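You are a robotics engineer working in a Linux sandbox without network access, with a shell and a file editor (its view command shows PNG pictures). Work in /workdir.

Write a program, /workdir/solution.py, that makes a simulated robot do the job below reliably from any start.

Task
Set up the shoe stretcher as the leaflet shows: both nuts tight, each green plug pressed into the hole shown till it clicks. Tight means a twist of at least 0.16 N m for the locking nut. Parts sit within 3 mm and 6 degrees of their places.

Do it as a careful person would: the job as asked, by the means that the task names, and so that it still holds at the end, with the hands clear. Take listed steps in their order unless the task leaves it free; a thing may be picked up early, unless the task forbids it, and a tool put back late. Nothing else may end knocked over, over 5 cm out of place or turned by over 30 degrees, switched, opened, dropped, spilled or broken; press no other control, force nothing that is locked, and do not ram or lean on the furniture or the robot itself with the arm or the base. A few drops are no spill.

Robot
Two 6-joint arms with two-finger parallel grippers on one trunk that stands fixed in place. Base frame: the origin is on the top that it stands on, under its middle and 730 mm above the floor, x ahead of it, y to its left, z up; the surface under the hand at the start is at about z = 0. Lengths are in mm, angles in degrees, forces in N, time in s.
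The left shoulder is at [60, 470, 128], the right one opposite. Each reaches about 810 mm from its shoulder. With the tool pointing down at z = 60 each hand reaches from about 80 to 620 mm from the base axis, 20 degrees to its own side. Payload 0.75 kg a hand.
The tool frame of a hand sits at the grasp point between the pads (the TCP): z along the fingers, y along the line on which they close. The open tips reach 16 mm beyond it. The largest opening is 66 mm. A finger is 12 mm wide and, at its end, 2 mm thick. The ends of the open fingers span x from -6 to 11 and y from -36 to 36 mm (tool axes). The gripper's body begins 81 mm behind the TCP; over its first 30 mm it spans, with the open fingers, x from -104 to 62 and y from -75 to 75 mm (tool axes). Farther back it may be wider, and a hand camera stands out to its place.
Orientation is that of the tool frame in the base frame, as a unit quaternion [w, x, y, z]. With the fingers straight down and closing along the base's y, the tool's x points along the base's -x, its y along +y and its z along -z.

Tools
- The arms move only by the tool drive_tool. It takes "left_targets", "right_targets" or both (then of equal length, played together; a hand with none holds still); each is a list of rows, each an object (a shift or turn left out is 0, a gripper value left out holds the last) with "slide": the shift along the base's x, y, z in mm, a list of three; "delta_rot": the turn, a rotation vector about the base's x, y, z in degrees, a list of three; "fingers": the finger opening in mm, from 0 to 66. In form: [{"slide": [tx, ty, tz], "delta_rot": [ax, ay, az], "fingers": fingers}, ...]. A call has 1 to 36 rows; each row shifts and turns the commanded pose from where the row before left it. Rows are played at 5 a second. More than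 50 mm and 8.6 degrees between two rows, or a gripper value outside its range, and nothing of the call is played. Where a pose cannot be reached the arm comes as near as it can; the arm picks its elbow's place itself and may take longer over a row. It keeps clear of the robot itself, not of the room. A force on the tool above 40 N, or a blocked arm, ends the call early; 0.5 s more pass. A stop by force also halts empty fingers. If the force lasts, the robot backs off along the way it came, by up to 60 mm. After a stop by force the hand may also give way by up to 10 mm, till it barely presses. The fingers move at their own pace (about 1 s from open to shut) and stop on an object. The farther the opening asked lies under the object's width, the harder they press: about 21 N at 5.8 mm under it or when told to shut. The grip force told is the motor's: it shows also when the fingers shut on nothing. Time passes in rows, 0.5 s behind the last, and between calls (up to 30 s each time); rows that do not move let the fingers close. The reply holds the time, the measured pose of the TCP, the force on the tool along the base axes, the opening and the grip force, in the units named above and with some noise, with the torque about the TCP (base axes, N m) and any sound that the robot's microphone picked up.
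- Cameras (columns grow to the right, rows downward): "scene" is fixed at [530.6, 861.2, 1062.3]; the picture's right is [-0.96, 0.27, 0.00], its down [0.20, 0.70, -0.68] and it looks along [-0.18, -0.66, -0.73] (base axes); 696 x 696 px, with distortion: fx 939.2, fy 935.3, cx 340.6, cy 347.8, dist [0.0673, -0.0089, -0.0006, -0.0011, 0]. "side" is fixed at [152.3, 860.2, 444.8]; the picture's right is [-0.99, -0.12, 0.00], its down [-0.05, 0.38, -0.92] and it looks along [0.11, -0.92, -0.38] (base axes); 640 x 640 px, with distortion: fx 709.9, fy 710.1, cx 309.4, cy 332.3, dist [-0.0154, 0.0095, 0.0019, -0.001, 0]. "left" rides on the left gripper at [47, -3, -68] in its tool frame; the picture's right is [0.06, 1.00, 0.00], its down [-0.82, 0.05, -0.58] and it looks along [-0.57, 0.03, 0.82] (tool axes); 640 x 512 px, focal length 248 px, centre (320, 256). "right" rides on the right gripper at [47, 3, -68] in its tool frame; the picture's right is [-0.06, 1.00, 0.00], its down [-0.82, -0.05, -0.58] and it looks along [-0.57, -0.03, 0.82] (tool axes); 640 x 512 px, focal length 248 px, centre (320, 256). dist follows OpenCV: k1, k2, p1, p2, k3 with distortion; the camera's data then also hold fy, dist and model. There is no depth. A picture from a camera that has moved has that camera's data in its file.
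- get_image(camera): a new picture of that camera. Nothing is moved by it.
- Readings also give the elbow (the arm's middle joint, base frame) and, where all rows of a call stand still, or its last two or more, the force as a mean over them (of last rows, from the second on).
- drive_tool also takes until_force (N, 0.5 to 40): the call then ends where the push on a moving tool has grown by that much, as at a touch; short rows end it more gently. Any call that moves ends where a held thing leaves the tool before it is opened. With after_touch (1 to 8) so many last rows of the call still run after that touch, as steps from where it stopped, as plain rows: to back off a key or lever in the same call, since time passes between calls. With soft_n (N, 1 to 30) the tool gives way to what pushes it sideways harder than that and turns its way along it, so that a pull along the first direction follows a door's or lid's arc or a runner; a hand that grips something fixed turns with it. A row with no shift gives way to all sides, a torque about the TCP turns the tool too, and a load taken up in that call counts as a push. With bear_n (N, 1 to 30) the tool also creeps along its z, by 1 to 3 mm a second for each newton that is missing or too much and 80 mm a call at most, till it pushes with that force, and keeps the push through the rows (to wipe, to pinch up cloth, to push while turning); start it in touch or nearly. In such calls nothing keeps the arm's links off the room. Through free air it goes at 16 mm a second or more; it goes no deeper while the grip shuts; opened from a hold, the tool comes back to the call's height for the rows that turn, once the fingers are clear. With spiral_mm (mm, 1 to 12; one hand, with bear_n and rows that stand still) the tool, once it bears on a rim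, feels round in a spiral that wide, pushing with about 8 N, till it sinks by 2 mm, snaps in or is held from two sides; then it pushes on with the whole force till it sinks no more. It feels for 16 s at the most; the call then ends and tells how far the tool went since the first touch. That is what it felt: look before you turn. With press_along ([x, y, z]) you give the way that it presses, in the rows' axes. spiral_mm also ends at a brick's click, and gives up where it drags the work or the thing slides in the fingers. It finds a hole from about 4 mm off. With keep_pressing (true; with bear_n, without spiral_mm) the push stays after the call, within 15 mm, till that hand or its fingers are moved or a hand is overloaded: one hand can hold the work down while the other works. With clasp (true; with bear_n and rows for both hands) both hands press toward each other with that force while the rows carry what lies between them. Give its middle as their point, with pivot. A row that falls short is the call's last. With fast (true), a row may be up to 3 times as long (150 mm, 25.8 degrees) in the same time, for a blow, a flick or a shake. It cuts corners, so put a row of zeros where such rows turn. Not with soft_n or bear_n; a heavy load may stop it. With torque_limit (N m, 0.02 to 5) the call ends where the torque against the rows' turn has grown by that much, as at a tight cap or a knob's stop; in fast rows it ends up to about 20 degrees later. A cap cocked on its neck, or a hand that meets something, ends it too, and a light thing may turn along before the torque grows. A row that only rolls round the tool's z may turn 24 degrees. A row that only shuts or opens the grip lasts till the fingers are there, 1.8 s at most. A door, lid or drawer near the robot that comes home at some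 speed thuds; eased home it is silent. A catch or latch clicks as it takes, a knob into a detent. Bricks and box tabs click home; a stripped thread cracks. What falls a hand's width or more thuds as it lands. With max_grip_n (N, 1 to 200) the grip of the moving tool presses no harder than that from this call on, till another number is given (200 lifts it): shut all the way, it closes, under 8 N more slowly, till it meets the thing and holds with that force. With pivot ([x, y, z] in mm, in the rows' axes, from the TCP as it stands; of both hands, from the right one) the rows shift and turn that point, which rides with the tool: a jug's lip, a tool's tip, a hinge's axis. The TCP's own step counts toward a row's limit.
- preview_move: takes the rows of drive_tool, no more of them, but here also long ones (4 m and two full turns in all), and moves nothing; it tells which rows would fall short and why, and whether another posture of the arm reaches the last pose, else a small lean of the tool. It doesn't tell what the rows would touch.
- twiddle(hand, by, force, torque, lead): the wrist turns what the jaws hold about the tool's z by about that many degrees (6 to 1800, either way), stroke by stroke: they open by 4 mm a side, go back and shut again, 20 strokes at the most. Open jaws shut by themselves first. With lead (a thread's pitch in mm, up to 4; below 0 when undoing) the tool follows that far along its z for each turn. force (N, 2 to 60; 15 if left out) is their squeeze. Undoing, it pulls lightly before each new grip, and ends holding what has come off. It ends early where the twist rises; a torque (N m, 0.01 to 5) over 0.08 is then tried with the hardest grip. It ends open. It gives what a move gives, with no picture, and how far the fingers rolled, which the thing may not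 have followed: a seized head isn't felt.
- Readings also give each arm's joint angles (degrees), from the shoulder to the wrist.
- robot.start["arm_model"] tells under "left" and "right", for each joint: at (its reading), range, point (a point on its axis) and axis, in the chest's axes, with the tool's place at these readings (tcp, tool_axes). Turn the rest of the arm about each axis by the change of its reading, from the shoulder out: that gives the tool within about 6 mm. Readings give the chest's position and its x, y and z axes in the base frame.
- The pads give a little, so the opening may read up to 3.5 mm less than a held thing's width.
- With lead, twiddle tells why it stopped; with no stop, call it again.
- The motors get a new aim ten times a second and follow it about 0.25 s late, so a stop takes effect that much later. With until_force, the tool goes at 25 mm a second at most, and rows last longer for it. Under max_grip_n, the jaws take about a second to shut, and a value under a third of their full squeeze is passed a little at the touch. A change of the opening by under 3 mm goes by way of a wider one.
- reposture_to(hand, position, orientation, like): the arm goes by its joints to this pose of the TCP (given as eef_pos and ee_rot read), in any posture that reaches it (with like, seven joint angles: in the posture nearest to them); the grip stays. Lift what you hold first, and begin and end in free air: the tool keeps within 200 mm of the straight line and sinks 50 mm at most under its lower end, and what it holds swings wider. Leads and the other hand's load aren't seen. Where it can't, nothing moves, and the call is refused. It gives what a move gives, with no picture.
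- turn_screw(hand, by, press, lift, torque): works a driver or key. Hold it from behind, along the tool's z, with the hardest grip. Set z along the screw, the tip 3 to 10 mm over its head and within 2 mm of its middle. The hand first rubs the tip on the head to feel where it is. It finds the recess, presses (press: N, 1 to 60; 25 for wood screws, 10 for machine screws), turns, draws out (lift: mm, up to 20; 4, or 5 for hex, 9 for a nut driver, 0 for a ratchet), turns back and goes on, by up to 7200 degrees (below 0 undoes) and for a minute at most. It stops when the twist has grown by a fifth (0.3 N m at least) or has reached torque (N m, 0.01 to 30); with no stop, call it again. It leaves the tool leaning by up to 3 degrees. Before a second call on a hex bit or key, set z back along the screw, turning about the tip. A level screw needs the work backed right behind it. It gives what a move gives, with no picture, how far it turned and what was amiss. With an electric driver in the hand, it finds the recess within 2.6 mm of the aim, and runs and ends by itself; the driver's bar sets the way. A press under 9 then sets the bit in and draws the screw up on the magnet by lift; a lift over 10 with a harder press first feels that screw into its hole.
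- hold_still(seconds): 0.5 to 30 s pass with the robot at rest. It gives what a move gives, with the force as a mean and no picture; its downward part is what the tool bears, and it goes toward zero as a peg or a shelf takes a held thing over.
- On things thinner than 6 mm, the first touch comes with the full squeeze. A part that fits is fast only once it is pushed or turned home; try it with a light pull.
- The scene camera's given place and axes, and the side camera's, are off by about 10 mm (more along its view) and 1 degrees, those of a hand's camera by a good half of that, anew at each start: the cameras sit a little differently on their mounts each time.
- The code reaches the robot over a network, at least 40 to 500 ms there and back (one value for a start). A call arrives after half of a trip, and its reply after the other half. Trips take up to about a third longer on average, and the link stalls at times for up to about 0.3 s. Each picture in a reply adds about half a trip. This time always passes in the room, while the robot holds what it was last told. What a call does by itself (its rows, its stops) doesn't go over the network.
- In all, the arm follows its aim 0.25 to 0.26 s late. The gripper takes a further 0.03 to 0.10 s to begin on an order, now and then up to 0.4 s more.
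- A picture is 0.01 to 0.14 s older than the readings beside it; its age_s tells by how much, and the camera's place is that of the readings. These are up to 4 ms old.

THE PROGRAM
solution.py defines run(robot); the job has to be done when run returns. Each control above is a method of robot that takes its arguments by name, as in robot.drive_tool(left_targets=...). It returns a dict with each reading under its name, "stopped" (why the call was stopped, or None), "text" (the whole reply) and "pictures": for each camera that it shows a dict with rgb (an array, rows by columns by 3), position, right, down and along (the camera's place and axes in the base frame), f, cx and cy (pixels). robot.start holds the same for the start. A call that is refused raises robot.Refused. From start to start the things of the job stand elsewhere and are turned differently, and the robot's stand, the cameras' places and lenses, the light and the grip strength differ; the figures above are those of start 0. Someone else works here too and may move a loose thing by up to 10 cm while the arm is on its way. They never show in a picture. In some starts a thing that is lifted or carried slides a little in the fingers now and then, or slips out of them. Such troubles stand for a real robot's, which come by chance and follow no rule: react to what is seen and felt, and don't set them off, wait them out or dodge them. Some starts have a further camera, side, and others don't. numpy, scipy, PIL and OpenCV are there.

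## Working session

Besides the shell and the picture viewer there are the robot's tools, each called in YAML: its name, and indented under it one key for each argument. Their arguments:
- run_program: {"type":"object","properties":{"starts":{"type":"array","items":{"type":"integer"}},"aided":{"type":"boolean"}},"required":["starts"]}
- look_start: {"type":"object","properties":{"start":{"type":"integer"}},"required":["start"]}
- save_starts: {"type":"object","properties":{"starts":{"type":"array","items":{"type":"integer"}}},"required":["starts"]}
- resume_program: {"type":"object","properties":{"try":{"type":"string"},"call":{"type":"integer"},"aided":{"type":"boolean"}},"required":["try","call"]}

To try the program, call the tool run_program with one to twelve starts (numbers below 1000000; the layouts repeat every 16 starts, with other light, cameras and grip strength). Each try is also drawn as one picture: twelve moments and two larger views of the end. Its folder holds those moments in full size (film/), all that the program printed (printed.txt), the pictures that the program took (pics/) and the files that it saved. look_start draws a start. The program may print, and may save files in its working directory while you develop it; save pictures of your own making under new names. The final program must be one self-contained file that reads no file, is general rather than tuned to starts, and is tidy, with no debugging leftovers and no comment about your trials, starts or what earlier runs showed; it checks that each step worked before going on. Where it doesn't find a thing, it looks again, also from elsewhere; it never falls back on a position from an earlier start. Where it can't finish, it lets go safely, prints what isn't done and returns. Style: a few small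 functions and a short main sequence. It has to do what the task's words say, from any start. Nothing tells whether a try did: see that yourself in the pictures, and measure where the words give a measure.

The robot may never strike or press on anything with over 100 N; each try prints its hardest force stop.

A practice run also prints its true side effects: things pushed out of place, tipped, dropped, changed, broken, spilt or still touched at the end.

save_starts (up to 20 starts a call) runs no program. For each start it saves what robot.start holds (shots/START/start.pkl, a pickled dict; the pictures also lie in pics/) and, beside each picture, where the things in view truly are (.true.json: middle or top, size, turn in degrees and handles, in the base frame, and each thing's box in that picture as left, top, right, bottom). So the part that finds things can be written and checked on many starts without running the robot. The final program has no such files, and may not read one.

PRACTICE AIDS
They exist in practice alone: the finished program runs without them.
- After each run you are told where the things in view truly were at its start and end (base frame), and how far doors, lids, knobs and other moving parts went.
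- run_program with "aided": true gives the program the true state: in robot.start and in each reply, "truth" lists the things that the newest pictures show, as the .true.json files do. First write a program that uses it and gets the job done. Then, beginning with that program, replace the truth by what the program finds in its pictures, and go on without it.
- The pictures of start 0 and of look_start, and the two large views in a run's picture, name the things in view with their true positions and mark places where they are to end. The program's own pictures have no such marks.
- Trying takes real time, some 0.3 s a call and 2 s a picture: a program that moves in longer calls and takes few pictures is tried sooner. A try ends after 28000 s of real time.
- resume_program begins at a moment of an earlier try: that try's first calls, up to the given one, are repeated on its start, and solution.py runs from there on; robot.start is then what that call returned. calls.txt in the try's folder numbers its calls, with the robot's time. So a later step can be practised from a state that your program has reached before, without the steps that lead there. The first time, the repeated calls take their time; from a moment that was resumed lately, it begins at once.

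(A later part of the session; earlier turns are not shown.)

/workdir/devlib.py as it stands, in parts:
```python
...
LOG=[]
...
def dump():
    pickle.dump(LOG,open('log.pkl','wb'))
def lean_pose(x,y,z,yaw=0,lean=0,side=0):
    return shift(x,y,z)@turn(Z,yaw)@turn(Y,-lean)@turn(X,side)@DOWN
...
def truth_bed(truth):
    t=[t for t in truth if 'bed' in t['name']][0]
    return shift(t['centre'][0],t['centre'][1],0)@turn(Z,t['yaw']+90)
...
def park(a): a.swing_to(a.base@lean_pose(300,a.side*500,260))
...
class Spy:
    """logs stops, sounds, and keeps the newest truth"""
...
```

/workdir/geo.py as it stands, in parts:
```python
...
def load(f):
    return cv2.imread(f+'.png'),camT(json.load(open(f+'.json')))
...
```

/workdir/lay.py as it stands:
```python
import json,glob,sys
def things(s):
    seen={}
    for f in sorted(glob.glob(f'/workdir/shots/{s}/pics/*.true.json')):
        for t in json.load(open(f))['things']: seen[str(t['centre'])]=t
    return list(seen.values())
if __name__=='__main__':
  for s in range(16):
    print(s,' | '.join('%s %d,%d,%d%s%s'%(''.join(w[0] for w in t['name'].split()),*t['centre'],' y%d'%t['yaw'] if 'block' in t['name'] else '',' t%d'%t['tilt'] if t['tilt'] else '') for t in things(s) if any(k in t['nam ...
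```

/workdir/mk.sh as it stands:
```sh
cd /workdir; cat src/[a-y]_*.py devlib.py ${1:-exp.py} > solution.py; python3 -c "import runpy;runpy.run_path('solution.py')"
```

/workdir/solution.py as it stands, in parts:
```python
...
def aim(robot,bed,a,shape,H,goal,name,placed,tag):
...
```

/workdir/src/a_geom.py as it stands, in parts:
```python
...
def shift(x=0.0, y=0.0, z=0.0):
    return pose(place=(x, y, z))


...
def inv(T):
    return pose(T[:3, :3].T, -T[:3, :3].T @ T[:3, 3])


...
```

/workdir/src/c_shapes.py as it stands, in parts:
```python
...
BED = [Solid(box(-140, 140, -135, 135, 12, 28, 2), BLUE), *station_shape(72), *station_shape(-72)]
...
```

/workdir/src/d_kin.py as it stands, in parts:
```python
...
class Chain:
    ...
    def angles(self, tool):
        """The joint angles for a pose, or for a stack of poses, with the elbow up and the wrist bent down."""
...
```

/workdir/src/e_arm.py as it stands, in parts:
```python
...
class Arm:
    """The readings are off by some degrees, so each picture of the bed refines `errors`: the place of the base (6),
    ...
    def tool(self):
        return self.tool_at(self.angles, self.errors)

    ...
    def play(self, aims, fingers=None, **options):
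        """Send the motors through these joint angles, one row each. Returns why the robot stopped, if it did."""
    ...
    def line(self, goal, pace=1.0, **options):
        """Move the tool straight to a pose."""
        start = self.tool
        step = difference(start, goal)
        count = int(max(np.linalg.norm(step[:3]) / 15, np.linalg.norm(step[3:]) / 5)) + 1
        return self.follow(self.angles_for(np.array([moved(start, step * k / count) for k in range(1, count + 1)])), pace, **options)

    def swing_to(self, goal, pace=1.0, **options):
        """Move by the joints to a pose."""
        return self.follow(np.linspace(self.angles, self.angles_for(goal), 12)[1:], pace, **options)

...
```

```bash
cd /workdir && sed -n 9,200p runs/011_start2/log.txt | cut -c1-260 | head -120
```

```text
left seek sup 0.92 n 154 [ 0.8 -0.8 -1.7  0.1  0.2  0.1] t 50.1
lean 0.0
left pale heel block pre sup 1.04 n 122 [-0.  -0.1  0.3 -0.  -0.  -0. ] t 55.2
  part [ 1.02  0.43  0.36  0.06  0.23 -0.02] sup 0.87
  at [ 1.4  -0.71  0.66 -0.   -0.15 -0.11]
  shut [ 1.4  -0.58 -0.45  0.   -0.27 -0.1 ] open 50.6 grip 29.7 F [ 2.1 -1.6  8.2] 
left pale heel block held sup 0.53 n 98 [ 0.   0.   0.1  0.  -0.  -0. ] t 64.1
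  held [ 1.34  0.08 -0.65 -1.22  1.59  0.  ] sup 0.71 n 348 open 50.6 grip 29.7 F [-0.2 -0.6 -5.5] 
  high loc 0.88 n 324 [ 0.6 -0.1  1.2 -0.   0.1  0.1] part 0.77 n 347 [-0.  -0.4 -0.   0.5  0.   0.1] off [ 0.3 -0.2 73.6 -0.3  0.3 -0.2] tool-vs-cam [ 0. -0.  0.]
     truth-est [ 1.21  0.22 -1.62] yaw 0.2 tilt 2 truth-goal [ 1.5  0.  72. ] yaw 0.0 tilt 2
  low loc 0.84 n 283 [ 0.  -0.2 -0.   0.   0.   0. ] part 0.76 n 346 [-0.  -0.1  0.   0.1 -0.   0. ] off [ 1.   0.6 59.5 -0.2  0.1 -0.1] tool-vs-cam [ 0. -0.  0.]
     truth-est [ 0.5  -0.55 -1.49] yaw 0.1 tilt 2 truth-goal [ 1.5  0.  58. ] yaw 0.0 tilt 2
  nudged False [ 1.06  0.09 62.31 -0.23 -0.02 -0.03]
  nudged loc 0.85 n 285 [-0.   0.2 -0.   0.   0.   0. ] part 0.77 n 347 [ 0.  -0.  -0.   0.1 -0.   0. ] off [ 0.8  0.  62.  -0.3  0.  -0.1] tool-vs-cam [-0.   0.1 -0. ]
     truth-est [ 0.75 -0.13 -2.  ] yaw 0.1 tilt 2 truth-goal [ 1.5  0.  60. ] yaw 0.0 tilt 2
  down to 52 [ 0.48 -2.07 51.25 -0.63  0.12 -0.06] open 50.6 grip 30.3 F [ 12.1 -12.5   1.8] 
  down to 48 [ 0.23 -1.62 48.76 -0.51  0.23 -0.15] open 50.6 grip 30.4 F [ 7.9 -8.3  1.1] 
  down to 36 [ 1.8  -1.77 40.45 -0.85 -0.45 -0.02] open 50.6 grip 29.8 F [  9.1 -10.4   5.3] 
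  down to 0 [ 6.61 -2.96 26.3  -2.55 -1.98  0.33] open 50.6 grip 30.1 F [ 1.1  1.  26. ] 
  down to -4 [ 1.72 -0.21 -6.81 -0.74  0.22  0.49] open 44.6 grip 25.5 F [-1.6  2.3 20.1] 
left pale heel block after sup 0.75 n 420 [-0.1 -0.1 -0.1  0.   0.  -0. ] t 89.3
  RESULT pale heel block [-0.5  0.   0. ] yaw 0.0 tilt 0
left seek sup 0.87 n 461 [-0.6 -1.5  0.2 -0.1 -0.2 -0.1] t 95.3
left locking nut pre sup 0.88 n 291 [ 0.2 -0.7 -1.   0.3 -0.1  0. ] t 100.5
  part [ 0.03  0.18  0.12  0.02 -0.09 -0.09] sup 0.89
  at [ 0.33  0.88 -0.38  0.17 -0.02 -0.03]
  shut [ 1.15  1.61 -1.2   0.18 -0.26  0.09] open 28.7 grip 29.9 F [0.3 0.7 6.5] 
left locking nut held sup 0.64 n 253 [ 0.   0.1 -0.1  0.  -0.   0. ] t 107.4
  held [-1.14  1.41  0.9   0.48 -1.35 -0.52] sup 0.87 n 131 open 28.7 grip 30.2 F [ 0.1  0.5 -5.2] 
  high loc 0.87 n 392 [ 0.6 -0.1  2.8 -0.5 -0.1  0.1] part 0.89 n 132 [-0.2  0.1  0.1 -0.1 -0.3 -0.1] off [ 2.1 -2.6 22.1  0.1 -0.  -0.2] tool-vs-cam [ 0.1 -0.1  0. ]
     truth-est [-0.12 -0.29 -0.16] yaw 93.2 tilt 2 truth-goal [ 2. -3. 22.] yaw 93.0 tilt 2
  low loc 0.84 n 327 [-0.5  0.3 -1.9  0.4  0.3 -0.1] part 0.92 n 130 [ 0.   0.   0.  -0.1  0.2 -0.1] off [-2.3  1.5  1.   0.6  0.5  0.2] tool-vs-cam [-0.  0. -0.]
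     truth-est [ 0.32  0.4  -0.93] yaw 93.8 tilt 2 truth-goal [-2.  2.  0.] yaw 94.0 tilt 2
  nudged False [-0.37  0.55  5.21  0.26  0.01  0.12]
  nudged loc 0.84 n 339 [-0.   0.2 -0.2  0.   0.   0. ] part 0.91 n 129 [-0.1 -0.   0.1  0.  -0.1 -0.2] off [-0.6  0.4  5.2  0.2 -0.1  0.4] tool-vs-cam [-0.1  0.1 -0. ]
     truth-est [-0.36  0.49 -0.12] yaw 93.6 tilt 1 truth-goal [-1.  1.  5.] yaw 94.0 tilt 1
  down to 0 [ 1.55 -0.42 -0.31 -0.22 -0.43  0.4 ] open 28.7 grip 30.1 F [ 8.  -8.2  2.9] 
  down to -2 [ 1.55 -0.42 -0.41 -0.22 -0.43  0.4 ] open 28.7 grip 29.9 F [ 11.3 -12.    5.8] 
  down to -6 [ 1.24 -0.48 -2.6  -0.33 -0.43  0.44] open 28.7 grip 30.3 F [ 5.1 -7.1  4.7] 
   [96 twiddle t159] the arm has no room for the strokes :: fingers rolled: 234.0 | strokes: 5 | stopped: the arm has no room for the strokes
  tw [  0.22   1.88  -8.35   1.03  -2.   137.66] open 29.1 grip 14.5 F [ 8.6 -8.1  4.4] fingers rolled: 234.0
     nut [ 0.  0. -7.] yaw -136.0 tilt 0
   [98 twiddle t189] the force on the tool changed by as much as was asked; the commanded pose is now the measured one :: stopped: the force on the tool changed by as much as was asked; the commanded pose is now the measured one | fingers rolled: 0.0 | strokes
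  tw [  0.64   0.38  25.93   1.73  -2.54 137.81] open 65.9 grip 0.0 F [-4.2  3.7 -4.3] stopped: the force on 
     nut [ 0.  0. -7.] yaw -136.0 tilt 0
   [100 twiddle t194] the jaws are shut, and hold nothing :: fingers rolled: 0.0 | strokes: 0 | stopped: the jaws are shut, and hold nothing
  tw [ -0.15   1.34  22.2    1.61  -2.36 138.19] open 0.1 grip 0.0 F [ 4.  -7.5 -0.3] fingers rolled: 0.0 | s
     nut [ 0.  0. -7.] yaw -136.0 tilt 0
   [102 twiddle t196] the jaws are shut, and hold nothing :: fingers rolled: 0.0 | strokes: 0 | stopped: the jaws are shut, and hold nothing
  tw [ -0.03   1.51  28.99   1.16  -2.23 138.14] open 0.1 grip 0.0 F [ 0.9 -1.3 -0.5] fingers rolled: 0.0 | s
     nut [ 0.  0. -7.] yaw -136.0 tilt 0
left nut after sup 0.82 n 358 [ 0.3 -0.4  1.1 -0.2 -0.3  0. ] t 197.4
  RESULT [ 0.  0. -7.] yaw -136.0 tilt 0
left seek sup 0.68 n 260 [-0.2  0.7 -0.3 -0.1  0.2  0. ] t 208.8
left long pale toe block pre sup 0.86 n 459 [-0.   1.2  0.8 -0.3  0.  -0.1] t 215.2
  part [-0.02  1.56  0.51  0.13 -0.06  0.01] sup 1.02
  at [-0.93 -0.31  3.73 -0.14 -0.03  0.06]
  shut [-1.07 -0.65  3.   -0.38  0.3   0.07] open 36.2 grip 30.2 F [-0.3  1.3  4.5] 
left long pale toe block held sup 0.78 n 373 [-0.1  0.5  0.1 -0.1  0.1 -0.1] t 223.0
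  held [-0.39 -0.35 -0.35 -0.33  0.24 -0.55] sup 0.99 n 307 open 36.2 grip 30.1 F [-0.3 -1.  -5.3] 
  high loc 0.82 n 212 [-1.  -0.6 -0.7  0.  -0.  -0. ] part 0.99 n 309 [ 0.  -0.2 -0.1  0.2 -0.   0.1] off [-1.1 -0.2 41.8 -0.3  0.7 -0.3] tool-vs-cam [-0.   0.1 -0. ]
     truth-est [ 0.15 -0.31  0.3 ] yaw 0.3 tilt 1 truth-goal [-1.  -0.5 42. ] yaw 0.0 tilt 1
  low loc 0.78 n 212 [-0.4 -0.3 -0.5  0.1 -0.1 -0. ] part 0.93 n 308 [-0.1 -0.1  0.   0.1 -0.1  0. ] off [-1.  -0.2 17.1 -0.3  0.5 -0.2] tool-vs-cam [-0.  -0.  -0.1]
     truth-est [-0.01 -0.22 -0.04] yaw 0.2 tilt 1 truth-goal [-1.  -0.5 17. ] yaw 0.0 tilt 1
  nudged True [-0.16 -0.15 14.89 -0.31  0.05 -0.06]
  nudged loc 0.76 n 205 [-0.  -0.1  0.   0.  -0.1 -0. ] part 0.93 n 308 [-0.  -0.   0.1  0.   0.   0. ] off [-0.2 -0.3 14.8 -0.4 -0.  -0.2] tool-vs-cam [-0. -0.  0.]
     truth-est [ 0.12 -0.16  0.12] yaw 0.2 tilt 0 truth-goal [ 0.  -0.5 15. ] yaw 0.0 tilt 0
  down to 6 [ 0.57 -1.59 11.22 -0.68 -0.23 -0.05] open 36.2 grip 29.8 F [ 1.  -1.2  3.5] 
  down to 2 [ 0.39 -0.09  6.32 -0.69  0.1  -0.01] open 36.3 grip 30.0 F [-1.4  1.7  0.3] 
  down to 0 [ 0.13 -0.19  0.24 -0.23  0.11 -0.1 ] open 36.2 grip 30.2 F [ 0.6 -1.5  9.4] 
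  down to -4 [ 0.25 -0.62  0.3  -0.46 -0.02 -0.2 ] open 36.2 grip 29.9 F [ 1.4 -1.1 13.6] 
left long pale toe block after sup 0.66 n 404 [-0.   0.3  0.3 -0.   0.   0.1] t 241.2
  RESULT long pale toe block [ 0.  -0.5  0. ] yaw 0.0 tilt 0
left seek sup 0.75 n 407 [-0.4 -0.4  0.4 -0.  -0.1 -0. ] t 246.4
left bunion plug pre sup 0.67 n 321 [ 0.6 -0.2 -0.5  0.  -0.1  0.1] t 251.9
  part [ 0.5   0.42  0.3  -0.    0.04  0.05] sup 1.04
  at [-0.03 -0.42  3.4  -0.21  0.05 -0.04]
  shut [-0.51 -0.6   1.99 -0.19 -0.06  0.09] open 18.4 grip 30.2 F [ 1.2 -0.9  5.8] 
left bunion plug held sup 0.71 n 416 [ 0.3 -0.3 -0.5  0.1 -0.   0.1] t 260.2
  held [ 0.26 -0.67  0.23  0.1   1.12  0.06] sup 1.05 n 36 open 18.4 grip 29.8 F [-0.5 -0.7 -4.3] 
  high loc 0.83 n 271 [-0.6  0.4  0.7 -0.1  0.1 -0.1] part 1.05 n 36 [-0.1  0.   0.  -0.  -0.1  0. ] off [ 0.4 -0.  40.4 -0.2  0.7 -0.3] tool-vs-cam [-0.1  0.1 -0. ]
     truth-est [-0.29 -0.06 -0.94] yaw 124.3 tilt 1 truth-goal [ 0.   0.  39.4] yaw 124.0 tilt 1
  low loc 0.79 n 259 [-0.   0.  -0.2 -0.   0.  -0. ] part 1.05 n 37 [ 0.2 -0.  -0.  -0.   0.3 -0. ] off [-1.2  0.7 17.3 -0.2  0.6 -0.1] tool-vs-cam [-0.  0. -0.]
     truth-est [ 0.25 -0.66 -0.85] yaw 124.1 tilt 1 truth-goal [-1.   0.  16.4] yaw 124.0 tilt 1
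  nudged False [ 0.72  0.1  15.95 -0.2   0.15 -0.36]
  nudged loc 0.80 n 260 [-0.1  0.1 -0.2  0.   0.  -0. ] part 1.05 n 37 [ 0.1 -0.  -0.1 -0.   0.3  0. ] off [ 0.5 -0.  15.9 -0.2  0.4 -0.4] tool-vs-cam [-0.   0.1 -0.1]
     truth-est [ 0.6  -0.06 -0.42] yaw 124.4 tilt 2 truth-goal [ 1.   0.  15.4] yaw 124.0 tilt 2
  down to 5 [-0.45 -1.36  9.86 -0.38  0.76  0.02] open 18.4 grip 29.7 F [ 0.9 -1.9  3.3] 
  down to 1 [-0.57 -0.33  3.43 -0.37  0.63 -0.26] open 18.4 grip 29.4 F [ 3.8 -5.7 10.3] 
  down to 0 [-0.56 -0.33  3.39 -0.5   0.86  0.2 ] open 18.4 grip 30.5 F [ 2.7 -4.7 10.3] 
  down to -10 [-0.28 -0.28  1.24 -0.71  0.5  -0.23] open 18.4 grip 30.1 F [ 0.9 -2.7 18.4] 
left bunion plug after sup 0.72 n 368 [ 0.2  0.3  0.2 -0.   0.  -0.1] t 282.3
  RESULT bunion plug [ 0.  -1.   0.4] yaw 124.0 tilt 4
left seek sup 0.75 n 373 [ 1.   0.6 -1.1  0.   0.   0.2] t 287.4
left short pale toe block pre sup 0.94 n 250 [ 0.1  0.4  0.2 -0.1 -0.1 -0.1] t 293.5
  part [ 0.73  0.41 -0.82 -0.06  0.06 -0.02] sup 1.02
  at [-1.09 -0.1   2.29 -0.03  0.14  0.22]
  shut [-1.29  0.03  0.98 -0.02  0.02  0.12] open 36.1 grip 29.8 F [-1.   1.7  4.3] 
left short pale toe block held sup 0.91 n 189 [ 0.   0.5 -0.2 -0.1 -0.1 -0.1] t 301.3
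  held [ 0.23 -0.06 -0.44  0.61  0.06 -0.02] sup 1.00 n 312 open 36.1 grip 30.0 F [ 0.9 -0.8 -5.7] 
  high loc 0.85 n 119 [-1.4 -0.6  0.5 -0.   0.1 -0. ] part 0.95 n 311 [ 0.1  0.1  0.  -0.1  0.1 -0. ] off [-2.   0.7 41.2  0.   0.9 -0.2] tool-vs-cam [-0.   0.1 -0. ]
     truth-est [1.07 0.78 0.79] yaw 0.2 tilt 1 truth-goal [-1.   1.5 42. ] yaw 0.0 tilt 1
  low loc 0.83 n 164 [ 0.   0.1 -0.  -0.  -0.   0.1] part 0.95 n 310 [-0.1  0.7  0.2 -0.8 -0.1 -0.2] off [-0.1 -0.5 18.7  0.7  0.4  0.3] tool-vs-cam [-0.  0. -0.]
     truth-est [ 0.1  -1.08  0.29] yaw -0.3 tilt 1 truth-goal [ 0.  -1.5 19. ] yaw 0.0 tilt 1
  nudged False [ 0.99 -0.28 15.98  0.73  0.13 -0.04]
  nudged loc 0.84 n 160 [ 0.   0.1  0.1 -0.  -0.   0. ] part 0.94 n 310 [-0.  -0.1 -0.   0.1 -0.   0. ] off [ 0.7 -0.5 16.2  0.7  0.  -0.2] tool-vs-cam [-0.   0.1  0. ]
     truth-est [ 0.3  -0.08 -0.23] yaw 0.2 tilt 1 truth-goal [ 1.  -0.5 16. ] yaw 0.0 tilt 1
  down to 6 [-0.34 -1.37 11.48  0.31  0.29 -0.  ] open 36.1 grip 30.2 F [ 0.6 -1.6  1.6] 
  down to 2 [-0.35  0.48  1.99  0.53  0.72 -0.06] open 36.1 grip 29.8 F [-0.8  1.3  3. ] 
  down to 0 [-0.    0.76  0.44  0.65  0.72  0.06] open 36.1 grip 30.4 F [-0.9  2.3  2.7] 
  down to -4 [ 0.19  0.31 -0.    0.79  0.16  0.07] open 36.1 grip 30.0 F [0.3 3.6 8.8] 
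left short pale toe block after sup 0.65 n 378 [-0.2  0.2  0.2  0.   0.   0. ] t 323.3
  RESULT short pale toe block [ 0.  -0.5  0. ] yaw 0.0 tilt 0
left seek sup 0.99 n 269 [-0.  -0.5  0.5 -0.  -0.1 -0.1] t 328.8
left bunion plug pre sup 0.91 n 190 [ 0.2 -0.3 -0.2 -0.  -0.   0.1] t 334.3
  part [ 0.63  0.01 -0.15  0.02 -0.02 -0.09] sup 1.05
  at [-1.63  0.33  2.85  0.11  0.42 -0.14]
  shut [-1.39  0.05  2.25 -0.11  0.29 -0.13] open 18.5 grip 30.4 F [ 0.2 -1.7  6.8] 
left bunion plug held sup 0.84 n 96 [ 0.   0.  -0.2  0.  -0.   0. ] t 343.0
  held [-0.43 -0.04  0.38  0.05 -0.37  0.05] sup 1.02 n 39 open 18.5 grip 29.7 F [-0.4  0.3 -4.4] 
```

```bash
cd /workdir && grep -v -E "truth-est|seek|  part |  at |  held|pre sup|held sup|after sup" runs/011_start2/log.txt | sed -n '/down to -10/,$p' | cut -c1-330 | sed -e 's/tool-vs-cam.*//' -e 's/open [0-9.]* grip [0-9.]*//' | sed -n '14,200p'; grep "twiddle" runs/011_start2/log.txt | grep "^   \[" | head -2; grep twiddle runs/011_start2/calls.txt | head -3
```

```text
  high loc 0.88 n 274 [-0.8  0.1 -0.2  0.1  0.1 -0.1] part 1.04 n 38 [ 0.1 -0.1  0.   0.   0.  -0. ] off [-0.9  0.7 39.1 -0.2  0.9 -0.1] 
  low loc 0.88 n 226 [-0.1  0.1  0.1 -0.  -0.   0. ] part 1.05 n 38 [ 0.2 -0.1 -0.1  0.1  0.2  0. ] off [-0.7  0.1 17.3 -0.1  0.7 -0.3] 
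  nudged False [-0.31 -0.7  13.95 -0.12  0.56 -0.39]
  nudged loc 0.87 n 222 [ 0.1  0.2 -0.   0.  -0.1 -0. ] part 1.04 n 37 [ 0.1  0.  -0.1  0.   0.2  0. ] off [-0.7 -0.5 14.  -0.2  0.7 -0.5] 
  down to 5 [-0.3  -2.55 11.05 -0.81  0.56 -0.23]  F [ 0.3 -0.1  2. ] 
  down to 1 [ 0.55 -0.21  5.49 -0.35  0.44 -0.54]  F [-0.8 -1.3  8.4] 
  down to 0 [ 0.38 -0.17  3.31 -0.46  0.43 -0.18]  F [-0.4  2.1  8.8] 
  down to -10 [ 0.63 -0.4   0.72 -0.58  0.41 -0.61]  F [-2.3  3.4 24.9] heard: snap
  RESULT bunion plug [1. 0. 0.] yaw -119.0 tilt 1
lean 0.0
  shut [ 0.37 -0.15  0.25 -0.14  0.1   0.2 ]  F [ 1.  -0.6  6.3] 
  high loc 0.81 n 177 [-0.2  0.4  1.7 -0.   0.1  0.1] part 0.79 n 359 [-0.1  0.2  0.1 -0.3  0.1  0.2] off [-0.7 -0.3 73.3 -0.2  0.9 -0.4] 
  low loc 0.83 n 165 [ 0.  -0.   0.2 -0.1  0.1 -0. ] part 0.79 n 358 [-0.   0.2 -0.  -0.3  0.   0.1] off [ 0.5  0.1 57.8 -0.1  0.2 -0. ] 
  nudged True [-0.32 -0.02 59.2   0.1  -0.06 -0.05]
  nudged loc 0.82 n 156 [ 0.1  0.   0.3 -0.   0.1 -0. ] part 0.79 n 358 [ 0.   0.1  0.  -0.1  0.1  0.1] off [-0.2 -0.  59.1  0.3 -0.  -0.1] 
  down to 52 [-0.89  0.75 49.71  0.29  0.4   0.2 ]  F [12.3 12.4  1.1] 
  down to 48 [ 1.5  -0.46 49.5  -0.02 -0.42 -0.26]  F [12.1 12.7  0.9] 
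  down to 36 [-1.19  1.27 38.17  0.53  0.18 -0.16]  F [10.  12.   2.4] 
  down to 0 [-1.28  1.13  6.01  0.77 -0.27 -0.21]  F [-1.6 -1.4  6.6] 
  down to -4 [-0.82  0.91  1.23  0.31 -0.18 -0.11]  F [-2.8 -1.  14.2] 
  RESULT dark heel block [0.5 0.  0. ] yaw 0.0 tilt 0
  shut [-0.67 -0.34 -0.49 -0.02  0.2   0.38]  F [-0.5 -2.2  2.2] 
  high loc 0.83 n 237 [-0.3 -0.7  0.7 -0.1  0.3  0.1] part 0.82 n 163 [ 0.1 -0.2  0.1  0.6  0.5 -0.2] off [-1.6 -1.  18.2 -1.1  1.   0.3] 
  low loc 0.87 n 220 [-0.2 -0.3  1.   0.2  0.   0.1] part 0.81 n 163 [ 0.3 -0.2 -0.4  0.6  0.3 -0.1] off [-0.6 -0.3  7.2 -0.8  0.5  0.2] 
  nudged True [ 0.11 -0.02  6.37 -0.65  0.21  0.07]
  nudged loc 0.87 n 219 [-0.1 -0.3  0.   0.1  0.1  0. ] part 0.81 n 163 [ 0.1 -0.1 -0.1  0.3  0.2 -0. ] off [ 0.1 -0.4  6.4 -0.9  0.3  0.1] 
  down to 0 [ 1.07  1.16  3.57 -0.45  0.18  0.32]  F [ 8.7 10.   2.4] 
  down to -2 [ 0.62  0.25  2.42 -0.43 -0.28  0.3 ]  F [7.8 7.  2.6] 
  down to -6 [0.5  0.32 2.14 0.02 0.09 0.3 ]  F [ 1.1  0.6 12.8] 
   [318 twiddle t483] the arm has no room for the strokes :: fingers rolled: 178.0 | strokes: 6 | stopped: the arm has no room for the strokes
  tw [  -2.02   -1.47    4.9    -3.      0.69 -130.88]  F [3.1 2.  0.7] fingers rolled: 178.0 | 
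     nut [ 0.  0. -7.] yaw 146.0 tilt 0
   [320 twiddle t522] the force on the tool changed by as much as was asked; the commanded pose is now the measured one :: stopped: the force on the tool changed by as much as was asked; the commanded pose is now the measured one | fingers rolled: 1.0 | strokes: 1
  tw [  -1.     -3.15   47.28   -2.42    0.69 -131.8 ]  F [-5.  -4.4 -3.2] stopped: the force on 
     nut [ 0.  0. -7.] yaw 145.0 tilt 0
   [322 twiddle t527] the jaws are shut, and hold nothing :: fingers rolled: 0.0 | strokes: 0 | stopped: the jaws are shut, and hold nothing
  tw [  -1.15   -2.99   49.15   -2.14    0.85 -131.8 ]  F [2.3 2.9 1.9] fingers rolled: 0.0 | stro
     nut [ 0.  0. -7.] yaw 145.0 tilt 0
   [324 twiddle t529] the jaws are shut, and hold nothing :: fingers rolled: 0.0 | strokes: 0 | stopped: the jaws are shut, and hold nothing
  tw [  -1.15   -2.99   49.05   -2.14    0.85 -131.8 ]  F [2.3 1.6 1.1] fingers rolled: 0.0 | stro
     nut [ 0.  0. -7.] yaw 145.0 tilt 0
  RESULT [ 0.  0. -7.] yaw 145.0 tilt 0
  shut [ 0.76 -0.06  1.95  0.12 -0.05  0.22]  F [-2.  -2.   4.4] 
  high loc 0.78 n 72 [ 0.   1.5 -2.4 -0.2 -0.1  0. ] part 0.93 n 329 [-0.   0.1 -0.  -0.1 -0.  -0. ] off [-0.5  0.7 37.9  0.3  0.5  0. ] 
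  low loc 0.69 n 89 [ 0.1  0.1  0.1  0.  -0.  -0. ] part 0.89 n 328 [-0.  0.  0.  0.  0. -0.] off [ 0.1 -1.2 16.3  0.2  0.1 -0. ] 
  nudged False [ 1.22 -0.88 14.54 -0.02 -0.31 -0.39]
  nudged loc 0.67 n 91 [ 0.1  0.1 -0.2 -0.  -0.   0. ] part 0.90 n 328 [-0.  0.  0. -0. -0. -0.] off [ 1.3 -0.9 14.4  0.1 -0.3 -0.3] 
  down to 6 [ 0.55  0.5  11.37  0.45 -0.19 -0.25]  F [ 0.7 -0.1  2. ] 
  down to 2 [ 0.57 -0.62  3.22  0.33 -0.08 -0.26]  F [ 0.9 -0.5  1.6] 
  down to 0 [ 0.68 -0.87  0.81  0.1  -0.09 -0.27]  F [0.9 0.6 3.8] 
  down to -4 [ 0.49 -0.84  0.36 -0.01 -0.1  -0.27]  F [-1.5 -5.1  9.1] 
  RESULT long dark toe block [ 0.  -0.5  0. ] yaw 0.0 tilt 0
  shut [-1.28 -0.86  0.8   0.12 -0.19  0.15]  F [ 1.6 -0.1  4.9] 
  high loc 0.90 n 136 [-0.6 -0.5 -1.6 -0.1  0.1  0.2] part 1.04 n 47 [ 0.3 -0.  -0.3 -0.   0.6 -0. ] off [-1.4 -2.1 34.8 -0.1  1.1  0.1] 
  low loc 0.82 n 157 [-0.3  0.  -0.  -0.  -0.  -0. ] part 1.04 n 45 [ 0.2  0.  -0.3  0.   0.2 -0. ] off [ 0.1 -0.7 18.6  0.2  0.6  0.1] 
  nudged False [ 0.08 -0.45 15.98  0.21  0.33  0.15]
  nudged loc 0.77 n 149 [-0.   0.1 -0.2 -0.  -0.1  0. ] part 1.04 n 47 [ 0.  -0.  -0.2 -0.  -0.1 -0. ] off [ 0.1 -0.5 16.   0.3  0.2  0.2] 
  down to 5 [-0.24  1.48  9.15  0.67  0.25  0.06]  F [0.9 0.  2.5] 
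  down to 1 [0.26 2.42 8.02 1.02 0.03 0.06]  F [ 0.7  2.3 15.4] 
  down to 0 [ 0.2   2.95  8.    1.37 -0.07  0.18]  F [-1.1  1.2 17.1] 
  down to -10 [ 1.85  3.17  4.04  1.74 -0.64  0.06]  F [-4.3 -5.6 23.4] heard: snap
  RESULT bunion plug [-5.  0.  6.] yaw -102.0 tilt 90
  shut [-0.48  0.2   1.47  0.    0.24  0.07]  F [-1.6 -1.   6.4] 
  high loc 0.69 n 49 [-0.7  0.1  0.5  0.1  0.1 -0. ] part 0.80 n 331 [-0.   0.  -0.1 -0.  -0.   0. ] off [-0.2  0.6 38.7  0.4  0.7 -0.2] 
  low loc 0.83 n 90 [-0.3 -0.3  0.2  0.1  0.  -0. ] part 0.90 n 330 [-0.1 -0.5  0.1  0.6 -0.2  0.2] off [-0.9 -2.  18.7 -0.1  0.2 -0.2] 
  nudged True [ 0.11  0.05 17.2   0.11 -0.21  0.02]
  nudged loc 0.88 n 99 [-0.1 -0.1  0.   0.1  0.  -0. ] part 0.88 n 330 [ 0.   0.2 -0.  -0.2  0.  -0. ] off [ 0.1  0.2 17.3  0.3 -0.3  0.1] 
  down to 6 [ 0.74  0.7  10.8   0.45 -0.41  0.05]  F [ 0.2 -1.1  7.4] 
  down to 2 [ 0.74  0.26  6.27  0.56 -0.06  0.04]  F [0.2 0.1 1.7] 
  down to 0 [ 0.39  0.28  1.02  0.33 -0.19  0.15]  F [-2.1 -2.7 15.7] 
  down to -4 [ 0.62  0.55  1.38  0.69 -0.63  0.26]  F [-1.6 -4.8 20.2] 
  RESULT short dark toe block [1.  0.5 0. ] yaw 0.0 tilt 0
  shut [-0.75  0.13  1.95  0.01 -0.13  0.16]  F [ 0.7 -0.1  7.2] 
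  high loc 0.68 n 147 [-0.6 -0.2 -0.8 -0.1  0.1  0.1] part 1.02 n 46 [ 0.4 -0.  -0.3  0.   0.7 -0. ] off [-1.4 -0.7 37.5  0.2  1.3  0.1] 
  low loc 0.73 n 131 [-0.  -0.3  1.   0.1 -0.   0. ] part 1.04 n 45 [ 0.2 -0.  -0.3 -0.   0.5  0. ] off [-0.6 -0.4 17.5  0.1  0.7 -0.1] 
  nudged False [-0.07 -0.53 14.05 -0.16  0.68 -0.05]
  nudged loc 0.74 n 128 [-0.1  0.   0.1  0.   0.   0. ] part 1.04 n 47 [ 0.1 -0.  -0.2 -0.   0.1  0. ] off [-0.2 -0.6 14.3 -0.   0.7 -0. ] 
  down to 5 [ 0.69  1.61 11.14  0.39  0.34 -0.27]  F [0.9 0.4 3.7] 
  down to 1 [ 1.29  2.74  9.03  0.96  0.36 -0.15]  F [ 0.5  1.7 16.5] 
  down to 0 [ 1.79  3.22  8.88  0.97 -0.1   0.08]  F [ 1.   1.7 22.8] 
  down to -10 [ 2.65  3.71  5.25  1.68 -0.42 -0.37]  F [-0.7  1.7 32.7] 
  RESULT bunion plug [-46.   50.   -0.3] yaw -101.0 tilt 90
   [96 twiddle t159] the arm has no room for the strokes :: fingers rolled: 234.0 | strokes: 5 | stopped: the arm has no room for the strokes
   [98 twiddle t189] the force on the tool changed by as much as was asked; the commanded pose is now the measured one :: stopped: the force on the tool changed by as much as was asked; the commanded pose is now the measured one | fingers rolled: 0.0 | strokes: 0
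96 158.7 s twiddle
98 189.1 s twiddle
100 193.7 s twiddle
```

View /workdir/runs/011_start2/film.png

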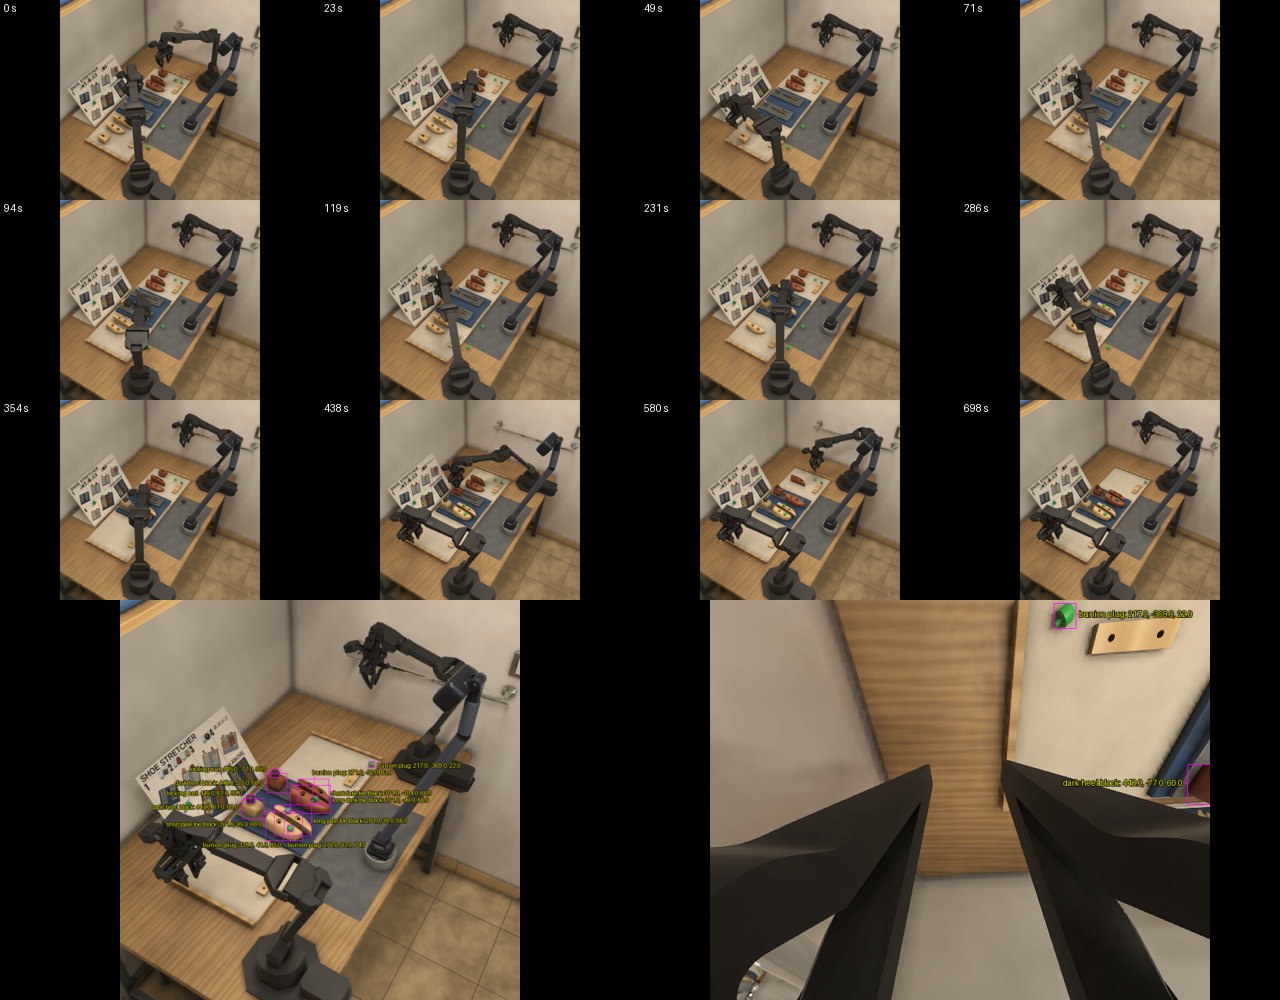

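```bash
cd /workdir && grep -E "^   \[|RESULT|  tw |nut \[|lean|shut " runs/011_start10/log.txt | cut -c1-200 | sed -e 's/the commanded pose is now the measured one//g' -e 's/:: stopped.*//' | head -60; grep -A12 "dark heel block held" runs/011_start10/log.txt | grep -E "down|nudged [TF]" | cut -c1-120
```

```text
lean 7.5
  shut [-1.66 -0.52 -0.5  -0.44 -0.06  0.34] open 0.1 grip 24.9 F [-0.4  1.1  2.1] 
  RESULT pale heel block [ 18.5  282.96 -28.  ] yaw 1.0 tilt 0
  shut [ 0.82 -0.28 -2.77 -0.04 -0.07 -0.21] open 29.0 grip 33.5 F [ 2.  -0.1  6.3] 
   [86 twiddle t136] the wrist has no room to roll :: fingers rolled: 0.0 | strokes: 0 | stopped: the wrist has no room to roll
  tw [ 4.96 -4.41  0.23 -5.88 -3.88  0.35] open 29.3 grip 16.1 F [-3.2  3.2  3.4] fingers rolled: 0.0 |
     nut [ 5. -3.  0.] yaw -1.0 tilt 6
   [88 twiddle t174] the grip shut on nothing :: fingers rolled: 105.0 | strokes: 4 | stopped: the grip shut on nothing
  tw [  -5.27   -0.16  -32.99    1.44   -3.09 -179.04] open 11.7 grip 33.2 F [ 11.5 -11.7   7.2] fingers rolled: 10
     nut [-20. -84. -66.] yaw 144.0 tilt 0
   [90 drive_tool t176] stopped in row 5 (left hand): the held thing left the tool;  :: left hand out of reach, approached as far as the arm can: row 4 (row 4
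  RESULT [-21. -83. -66.] yaw 144.0 tilt 0
  shut [ 0.71 -0.02  0.14  0.05 -0.04 -0.15] open 36.3 grip 33.3 F [-0.5 -0.1  6.7] 
  RESULT long pale toe block [4.31 2.93 9.  ] yaw 2.0 tilt 8
  shut [ 1.13  0.78 -0.42  0.26 -0.05  0.39] open 18.8 grip 32.8 F [-0.5  0.8  4.3] 
  RESULT bunion plug [ -6.  -64.  -46.6] yaw -102.0 tilt 90
  shut [ 2.65  0.54  3.22  0.08 -0.36 -0.22] open 36.0 grip 33.2 F [-1.1  0.8  4.6] 
  RESULT short pale toe block [4.61 3.61 8.  ] yaw 2.0 tilt 8
  shut [ 0.32  0.8   1.41 -0.03 -0.14  0.12] open 18.6 grip 33.2 F [-1.   3.2  4.2] 
  RESULT bunion plug [-1.  2.  0.] yaw 68.0 tilt 5
lean 0.0
  shut [ 0.25  0.23 -1.51 -0.15  0.03  0.42] open 51.2 grip 33.1 F [-0.1 -0.2  6.3] 
  RESULT dark heel block [-0.5  3.   0. ] yaw 0.0 tilt 0
  shut [ 0.37  0.78 -0.56  0.22  0.01  0.02] open 27.0 grip 33.0 F [-1.  -1.3  4.5] 
   [301 twiddle t471] the arm has no room for the strokes :: fingers rolled: 113.0 | strokes: 5 | stopped: the arm has no room for the strokes
  tw [  -0.11    1.33   -1.52    0.03    0.98 -134.73] open 29.2 grip 12.1 F [-5.9 -3.3 -0.3] fingers rolled: 113.0
     nut [ 0.  2. -7.] yaw 45.0 tilt 0
   [303 twiddle t539] None :: fingers rolled: 575.0 | strokes: 7
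  tw [  -0.27    0.46   -8.32    0.29    0.37 -120.32] open 45.0 grip 0.0 F [1.3 1.4 0.4] fingers rolled: 575.0 | s
     nut [ 0.  2. -9.] yaw -169.0 tilt 0
   [305 twiddle t602] None :: fingers rolled: 395.0 | strokes: 7
  tw [   1.85    1.8    -8.57    0.34    0.28 -107.28] open 45.3 grip 0.1 F [-2.5 -1.5  0.1] fingers rolled: 395.0 
     nut [  0.   2. -10.] yaw -178.0 tilt 0
   [307 twiddle t665] None :: fingers rolled: 240.0 | strokes: 5
  tw [   7.48    2.61  -14.6    -0.19    0.1  -105.05] open 63.2 grip 0.1 F [-1.1 -1.   0.2] fingers rolled: 240.0 
     nut [  0.   2. -11.] yaw -78.0 tilt 0
  RESULT [  0.   2. -11.] yaw -78.0 tilt 0
  shut [-0.71 -0.44  0.61 -0.12  0.04  0.02] open 36.6 grip 33.1 F [2.7 1.2 4.5] 
  RESULT short dark toe block [-0.33  1.54  0.  ] yaw 1.0 tilt 0
  shut [ 0.54 -2.55 -1.4  -0.45  0.03  0.33] open 18.6 grip 32.8 F [-1.5 -3.   2.4] 
  RESULT bunion plug [ 3.  11.  55.7] yaw -64.0 tilt 30
  nudged False [ 1.08  1.26 59.87  0.15 -0.45  0.08]
  down to 52 [ 1.53  1.48 51.78  0.   -0.26 -0.28] open 51.0 grip 32.7 F [1.2 1.6 1.7] 
  down to 48 [-0.28 -0.11 49.06 -0.35  0.19 -0.3 ] open 51.0 grip 33.2 F [7.1 6.4 1.2] 
  down to 36 [-2.23 -0.2  33.75 -0.02  0.29 -0.32] open 51.0 grip 32.7 F [2.4 2.5 1.6] 
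  down to 0 [-1.05  0.6   3.   -0.41  0.37 -0.2 ] open 50.8 grip 32.8 F [-2.3  0.1  5.6] 
```

```bash
cd /workdir
ls runs/009_*; python3 -c "
import pickle,glob
for f in glob.glob('runs/009_*/log.pkl'):
    L=pickle.load(open(f,'rb'));print(f,len(L),set(tuple(v.keys()) for v in L))
"; grep -E "high loc|low loc|nudged|truth-est|down to" runs/011_start10/log.txt | sed -n '26,37p' | cut -c1-200
```

```text
calls.txt
film
film.png
log.txt
pics
printed.txt
solution.py
     truth-est [-0.03  0.43 -0.27] yaw -0.2 tilt 0 truth-goal [-1.   0.5 14. ] yaw 0.0 tilt 0
  nudged True [-0.25 -0.02 14.34  0.1   0.23 -0.23]
  nudged loc 0.65 n 179 [ 0.2 -0.1 -0.2  0.  -0.  -0. ] part 1.02 n 316 [-0. -0.  0.  0. -0.  0.] off [-0.2 -0.5 14.3  0.   0.2 -0.4] tool-vs-cam [ 0.1 -0.1 -0.1]
     truth-est [ 0.02  1.06 -0.27] yaw 0.4 tilt 0 truth-goal [ 0.   0.5 14. ] yaw 0.0 tilt 0
  down to 6 [ 1.7  -2.02 13.02 -0.49 -0.35 -0.33] open 36.3 grip 33.0 F [-0.2 -0.2  1.6] 
  down to 2 [ 1.65 -1.34 10.67 -1.05  0.02 -0.03] open 36.3 grip 33.5 F [ 0.6 -2.  12.7] 
  down to 0 [ 2.12 -1.43 10.48 -1.1  -0.56  0.38] open 36.3 grip 32.6 F [-1.5  4.1 19.5] 
  down to -4 [ 2.35 -1.45  8.29 -1.33 -0.55  0.45] open 36.5 grip 32.5 F [-5.1 11.1 21.9] 
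  high loc 0.80 n 276 [ 0.5  0.4  0.2  0.1 -0.1 -0.2] part 1.03 n 42 [-0.   0.1  0.  -0.  -0.2 -0. ] off [-2.8 -0.3 33.5  0.8  0.2 -0.4] tool-vs-cam [ 0.1 -0.1 -0. ]
     truth-est [-1.33  0.38 -1.09] yaw -178.6 tilt 1 truth-goal [-4.   0.  32.4] yaw -179.0 tilt 1
  low loc 0.79 n 250 [ 0.1 -0.4 -0.1  0.  -0.1 -0.1] part 1.02 n 42 [-0.1 -0.   0.1  0.  -0.1 -0. ] off [ 0.   1.2 14.6  0.5  0.   0. ] tool-vs-cam [ 0.1 -0.2 -0. ]
     truth-est [-1.2   1.01 -1.21] yaw -178.0 tilt 1 truth-goal [-1.   2.  13.4] yaw -178.0 tilt 1
```

```bash
cd /workdir && cat > exp.py <<'E'
def run(robot):
    robot=Spy(robot);truth=robot.start['truth'];bed=truth_bed(truth)
    arms=[Arm(robot,'left',1),Arm(robot,'right',-1)]
    for a in arms:
        a.base=inv(bed);a.line(shift(z=max(0,250-a.tool[2,3]))@a.tool);park(a)
    a=arms[0] if bed[1,3]>-30 else arms[1]
    def rec(tag):
        r=a.reply;LOG.append(dict(tag=tag,side=a.side,aim=a.aim.copy(),angles=a.angles.copy(),told=np.array(r[a.name+'_joint angles']),pos=np.array(r[a.name+'_eef_pos']),F=np.array(r[a.name+'_force']),M=np.array(r[a.name+'_ft_torque']),t=r['time_s'],lead=a.lead.copy()))
    try:
      for P in ((-45,72*a.side,135),(95,72*a.side,135)):
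        a.swing_to(lean_pose(P[0],P[1],200));rec('swing');a.line(lean_pose(*P));rec('line')
        for k in range(2): a.play([a.aim]*10);rec('hold')
        for j,step,n in ((1,.1,16),(2,.08,12),(4,.06,10),(3,.08,10),(0,.04,8),(5,.1,5)):
            for sgn in (1,-1):
                for k in range(n):
                    a.play([a.aim+np.eye(6)[j]*step*sgn]);rec('j%d'%j)
            a.play([a.aim]*10);rec('hold')
    finally: dump()
E
sh mk.sh && python3 mock.py 2
```

```text
time 281.1999999999961 pics 0
```

run_program:
  starts: [2,10]
  aided: true

```text
start 2: the program ran to its end; ended at 248 s after 268 calls; force stops 0; side effects: none; picture: runs/012_start2/film.png
truly, at the start (base frame, mm): long pale toe block middle [380.0, 183.0, 38.0], turned -90.0 degrees; short pale toe block middle [390.0, 262.0, 38.0], turned -90.0 degrees; pale heel block middle [412.0, 350.0, 32.0], turned -90.0 degrees; long dark toe block middle [380.0, -193.0, 38.0], turned -90.0 degrees; short dark toe block middle [390.0, -272.0, 38.0], turned -90.0 degrees; dark heel block middle [412.0, -360.0, 32.0], turned -90.0 degrees; bunion plug middle [148.0, 259.0, 11.0], turned 152.0 degrees; bunion plug middle [154.0, 77.0, 11.0], turned 34.0 degrees; locking nut middle [208.0, 224.0, 20.0], turned 4.0 degrees; bunion plug middle [238.0, -347.0, 23.0], turned 122.0 degrees; bunion plug middle [293.0, -350.0, 23.0], turned 70.0 degrees; locking nut middle [142.0, -192.0, 8.0], turned -130.0 degrees; shoe stretcher bed middle [350.0, -5.0, 53.0], turned -90.0 degrees; cream work board middle [350.0, -5.0, 12.0], turned -90.0 degrees; shoe stretcher leaflet middle [620.0, 90.0, 133.0], turned -90.0 degrees
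truly, at the end (base frame, mm): long pale toe block middle [380.0, 183.0, 38.0], turned -90.0 degrees; short pale toe block middle [390.0, 262.0, 38.0], turned -90.0 degrees; pale heel block middle [412.0, 350.0, 32.0], turned -90.0 degrees; long dark toe block middle [380.0, -193.0, 38.0], turned -90.0 degrees; short dark toe block middle [390.0, -272.0, 38.0], turned -90.0 degrees; dark heel block middle [412.0, -360.0, 32.0], turned -90.0 degrees; bunion plug middle [148.0, 259.0, 11.0], turned 152.0 degrees; bunion plug middle [154.0, 77.0, 11.0], turned 34.0 degrees; locking nut middle [208.0, 224.0, 20.0], turned 4.0 degrees; bunion plug middle [238.0, -347.0, 23.0], turned 122.0 degrees; bunion plug middle [293.0, -350.0, 23.0], turned 70.0 degrees; locking nut middle [142.0, -192.0, 8.0], turned -130.0 degrees; shoe stretcher bed middle [350.0, -5.0, 53.0], turned -90.0 degrees; cream work board middle [350.0, -5.0, 12.0], turned -90.0 degrees; shoe stretcher leaflet middle [620.0, 90.0, 133.0], turned -90.0 degrees

start 10: the program ran to its end; ended at 279 s after 268 calls; force stops 0; side effects: none; picture: runs/012_start10/film.png
truly, at the start (base frame, mm): long pale toe block middle [380.0, 133.0, 38.0], turned -90.0 degrees; short pale toe block middle [390.0, 212.0, 38.0], turned -90.0 degrees; pale heel block middle [412.0, 300.0, 32.0], turned -90.0 degrees; long dark toe block middle [244.0, -235.0, 38.0], turned 83.0 degrees; short dark toe block middle [390.0, -322.0, 38.0], turned -90.0 degrees; dark heel block middle [412.0, -410.0, 32.0], turned -90.0 degrees; bunion plug middle [153.0, 189.0, 11.0], turned -23.0 degrees; bunion plug middle [163.0, -39.0, 11.0], turned 92.0 degrees; locking nut middle [310.0, 300.0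, 20.0], turned -90.0 degrees; bunion plug middle [169.0, -75.0, 11.0], turned -158.0 degrees; bunion plug middle [279.0, -418.0, 23.0], turned -115.0 degrees; locking nut middle [489.0, -269.0, 20.0], turned 56.0 degrees; shoe stretcher bed middle [350.0, -55.0, 53.0], turned -90.0 degrees; cream work board middle [350.0, -55.0, 12.0], turned -90.0 degrees; shoe stretcher leaflet middle [630.0, -55.0, 133.0], turned -90.0 degrees
truly, at the end (base frame, mm): long pale toe block middle [380.0, 133.0, 38.0], turned -90.0 degrees; short pale toe block middle [390.0, 212.0, 38.0], turned -90.0 degrees; pale heel block middle [412.0, 300.0, 32.0], turned -90.0 degrees; long dark toe block middle [244.0, -235.0, 38.0], turned 83.0 degrees; short dark toe block middle [390.0, -322.0, 38.0], turned -90.0 degrees; dark heel block middle [412.0, -410.0, 32.0], turned -90.0 degrees; bunion plug middle [153.0, 189.0, 11.0], turned -23.0 degrees; bunion plug middle [163.0, -39.0, 11.0], turned 92.0 degrees; locking nut middle [310.0, 300.0, 20.0], turned -90.0 degrees; bunion plug middle [169.0, -75.0, 11.0], turned -158.0 degrees; bunion plug middle [279.0, -418.0, 23.0], turned -115.0 degrees; locking nut middle [489.0, -269.0, 20.0], turned 56.0 degrees; shoe stretcher bed middle [350.0, -55.0, 53.0], turned -90.0 degrees; cream work board middle [350.0, -55.0, 12.0], turned -90.0 degrees; shoe stretcher leaflet middle [630.0, -55.0, 133.0], turned -90.0 degrees
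```

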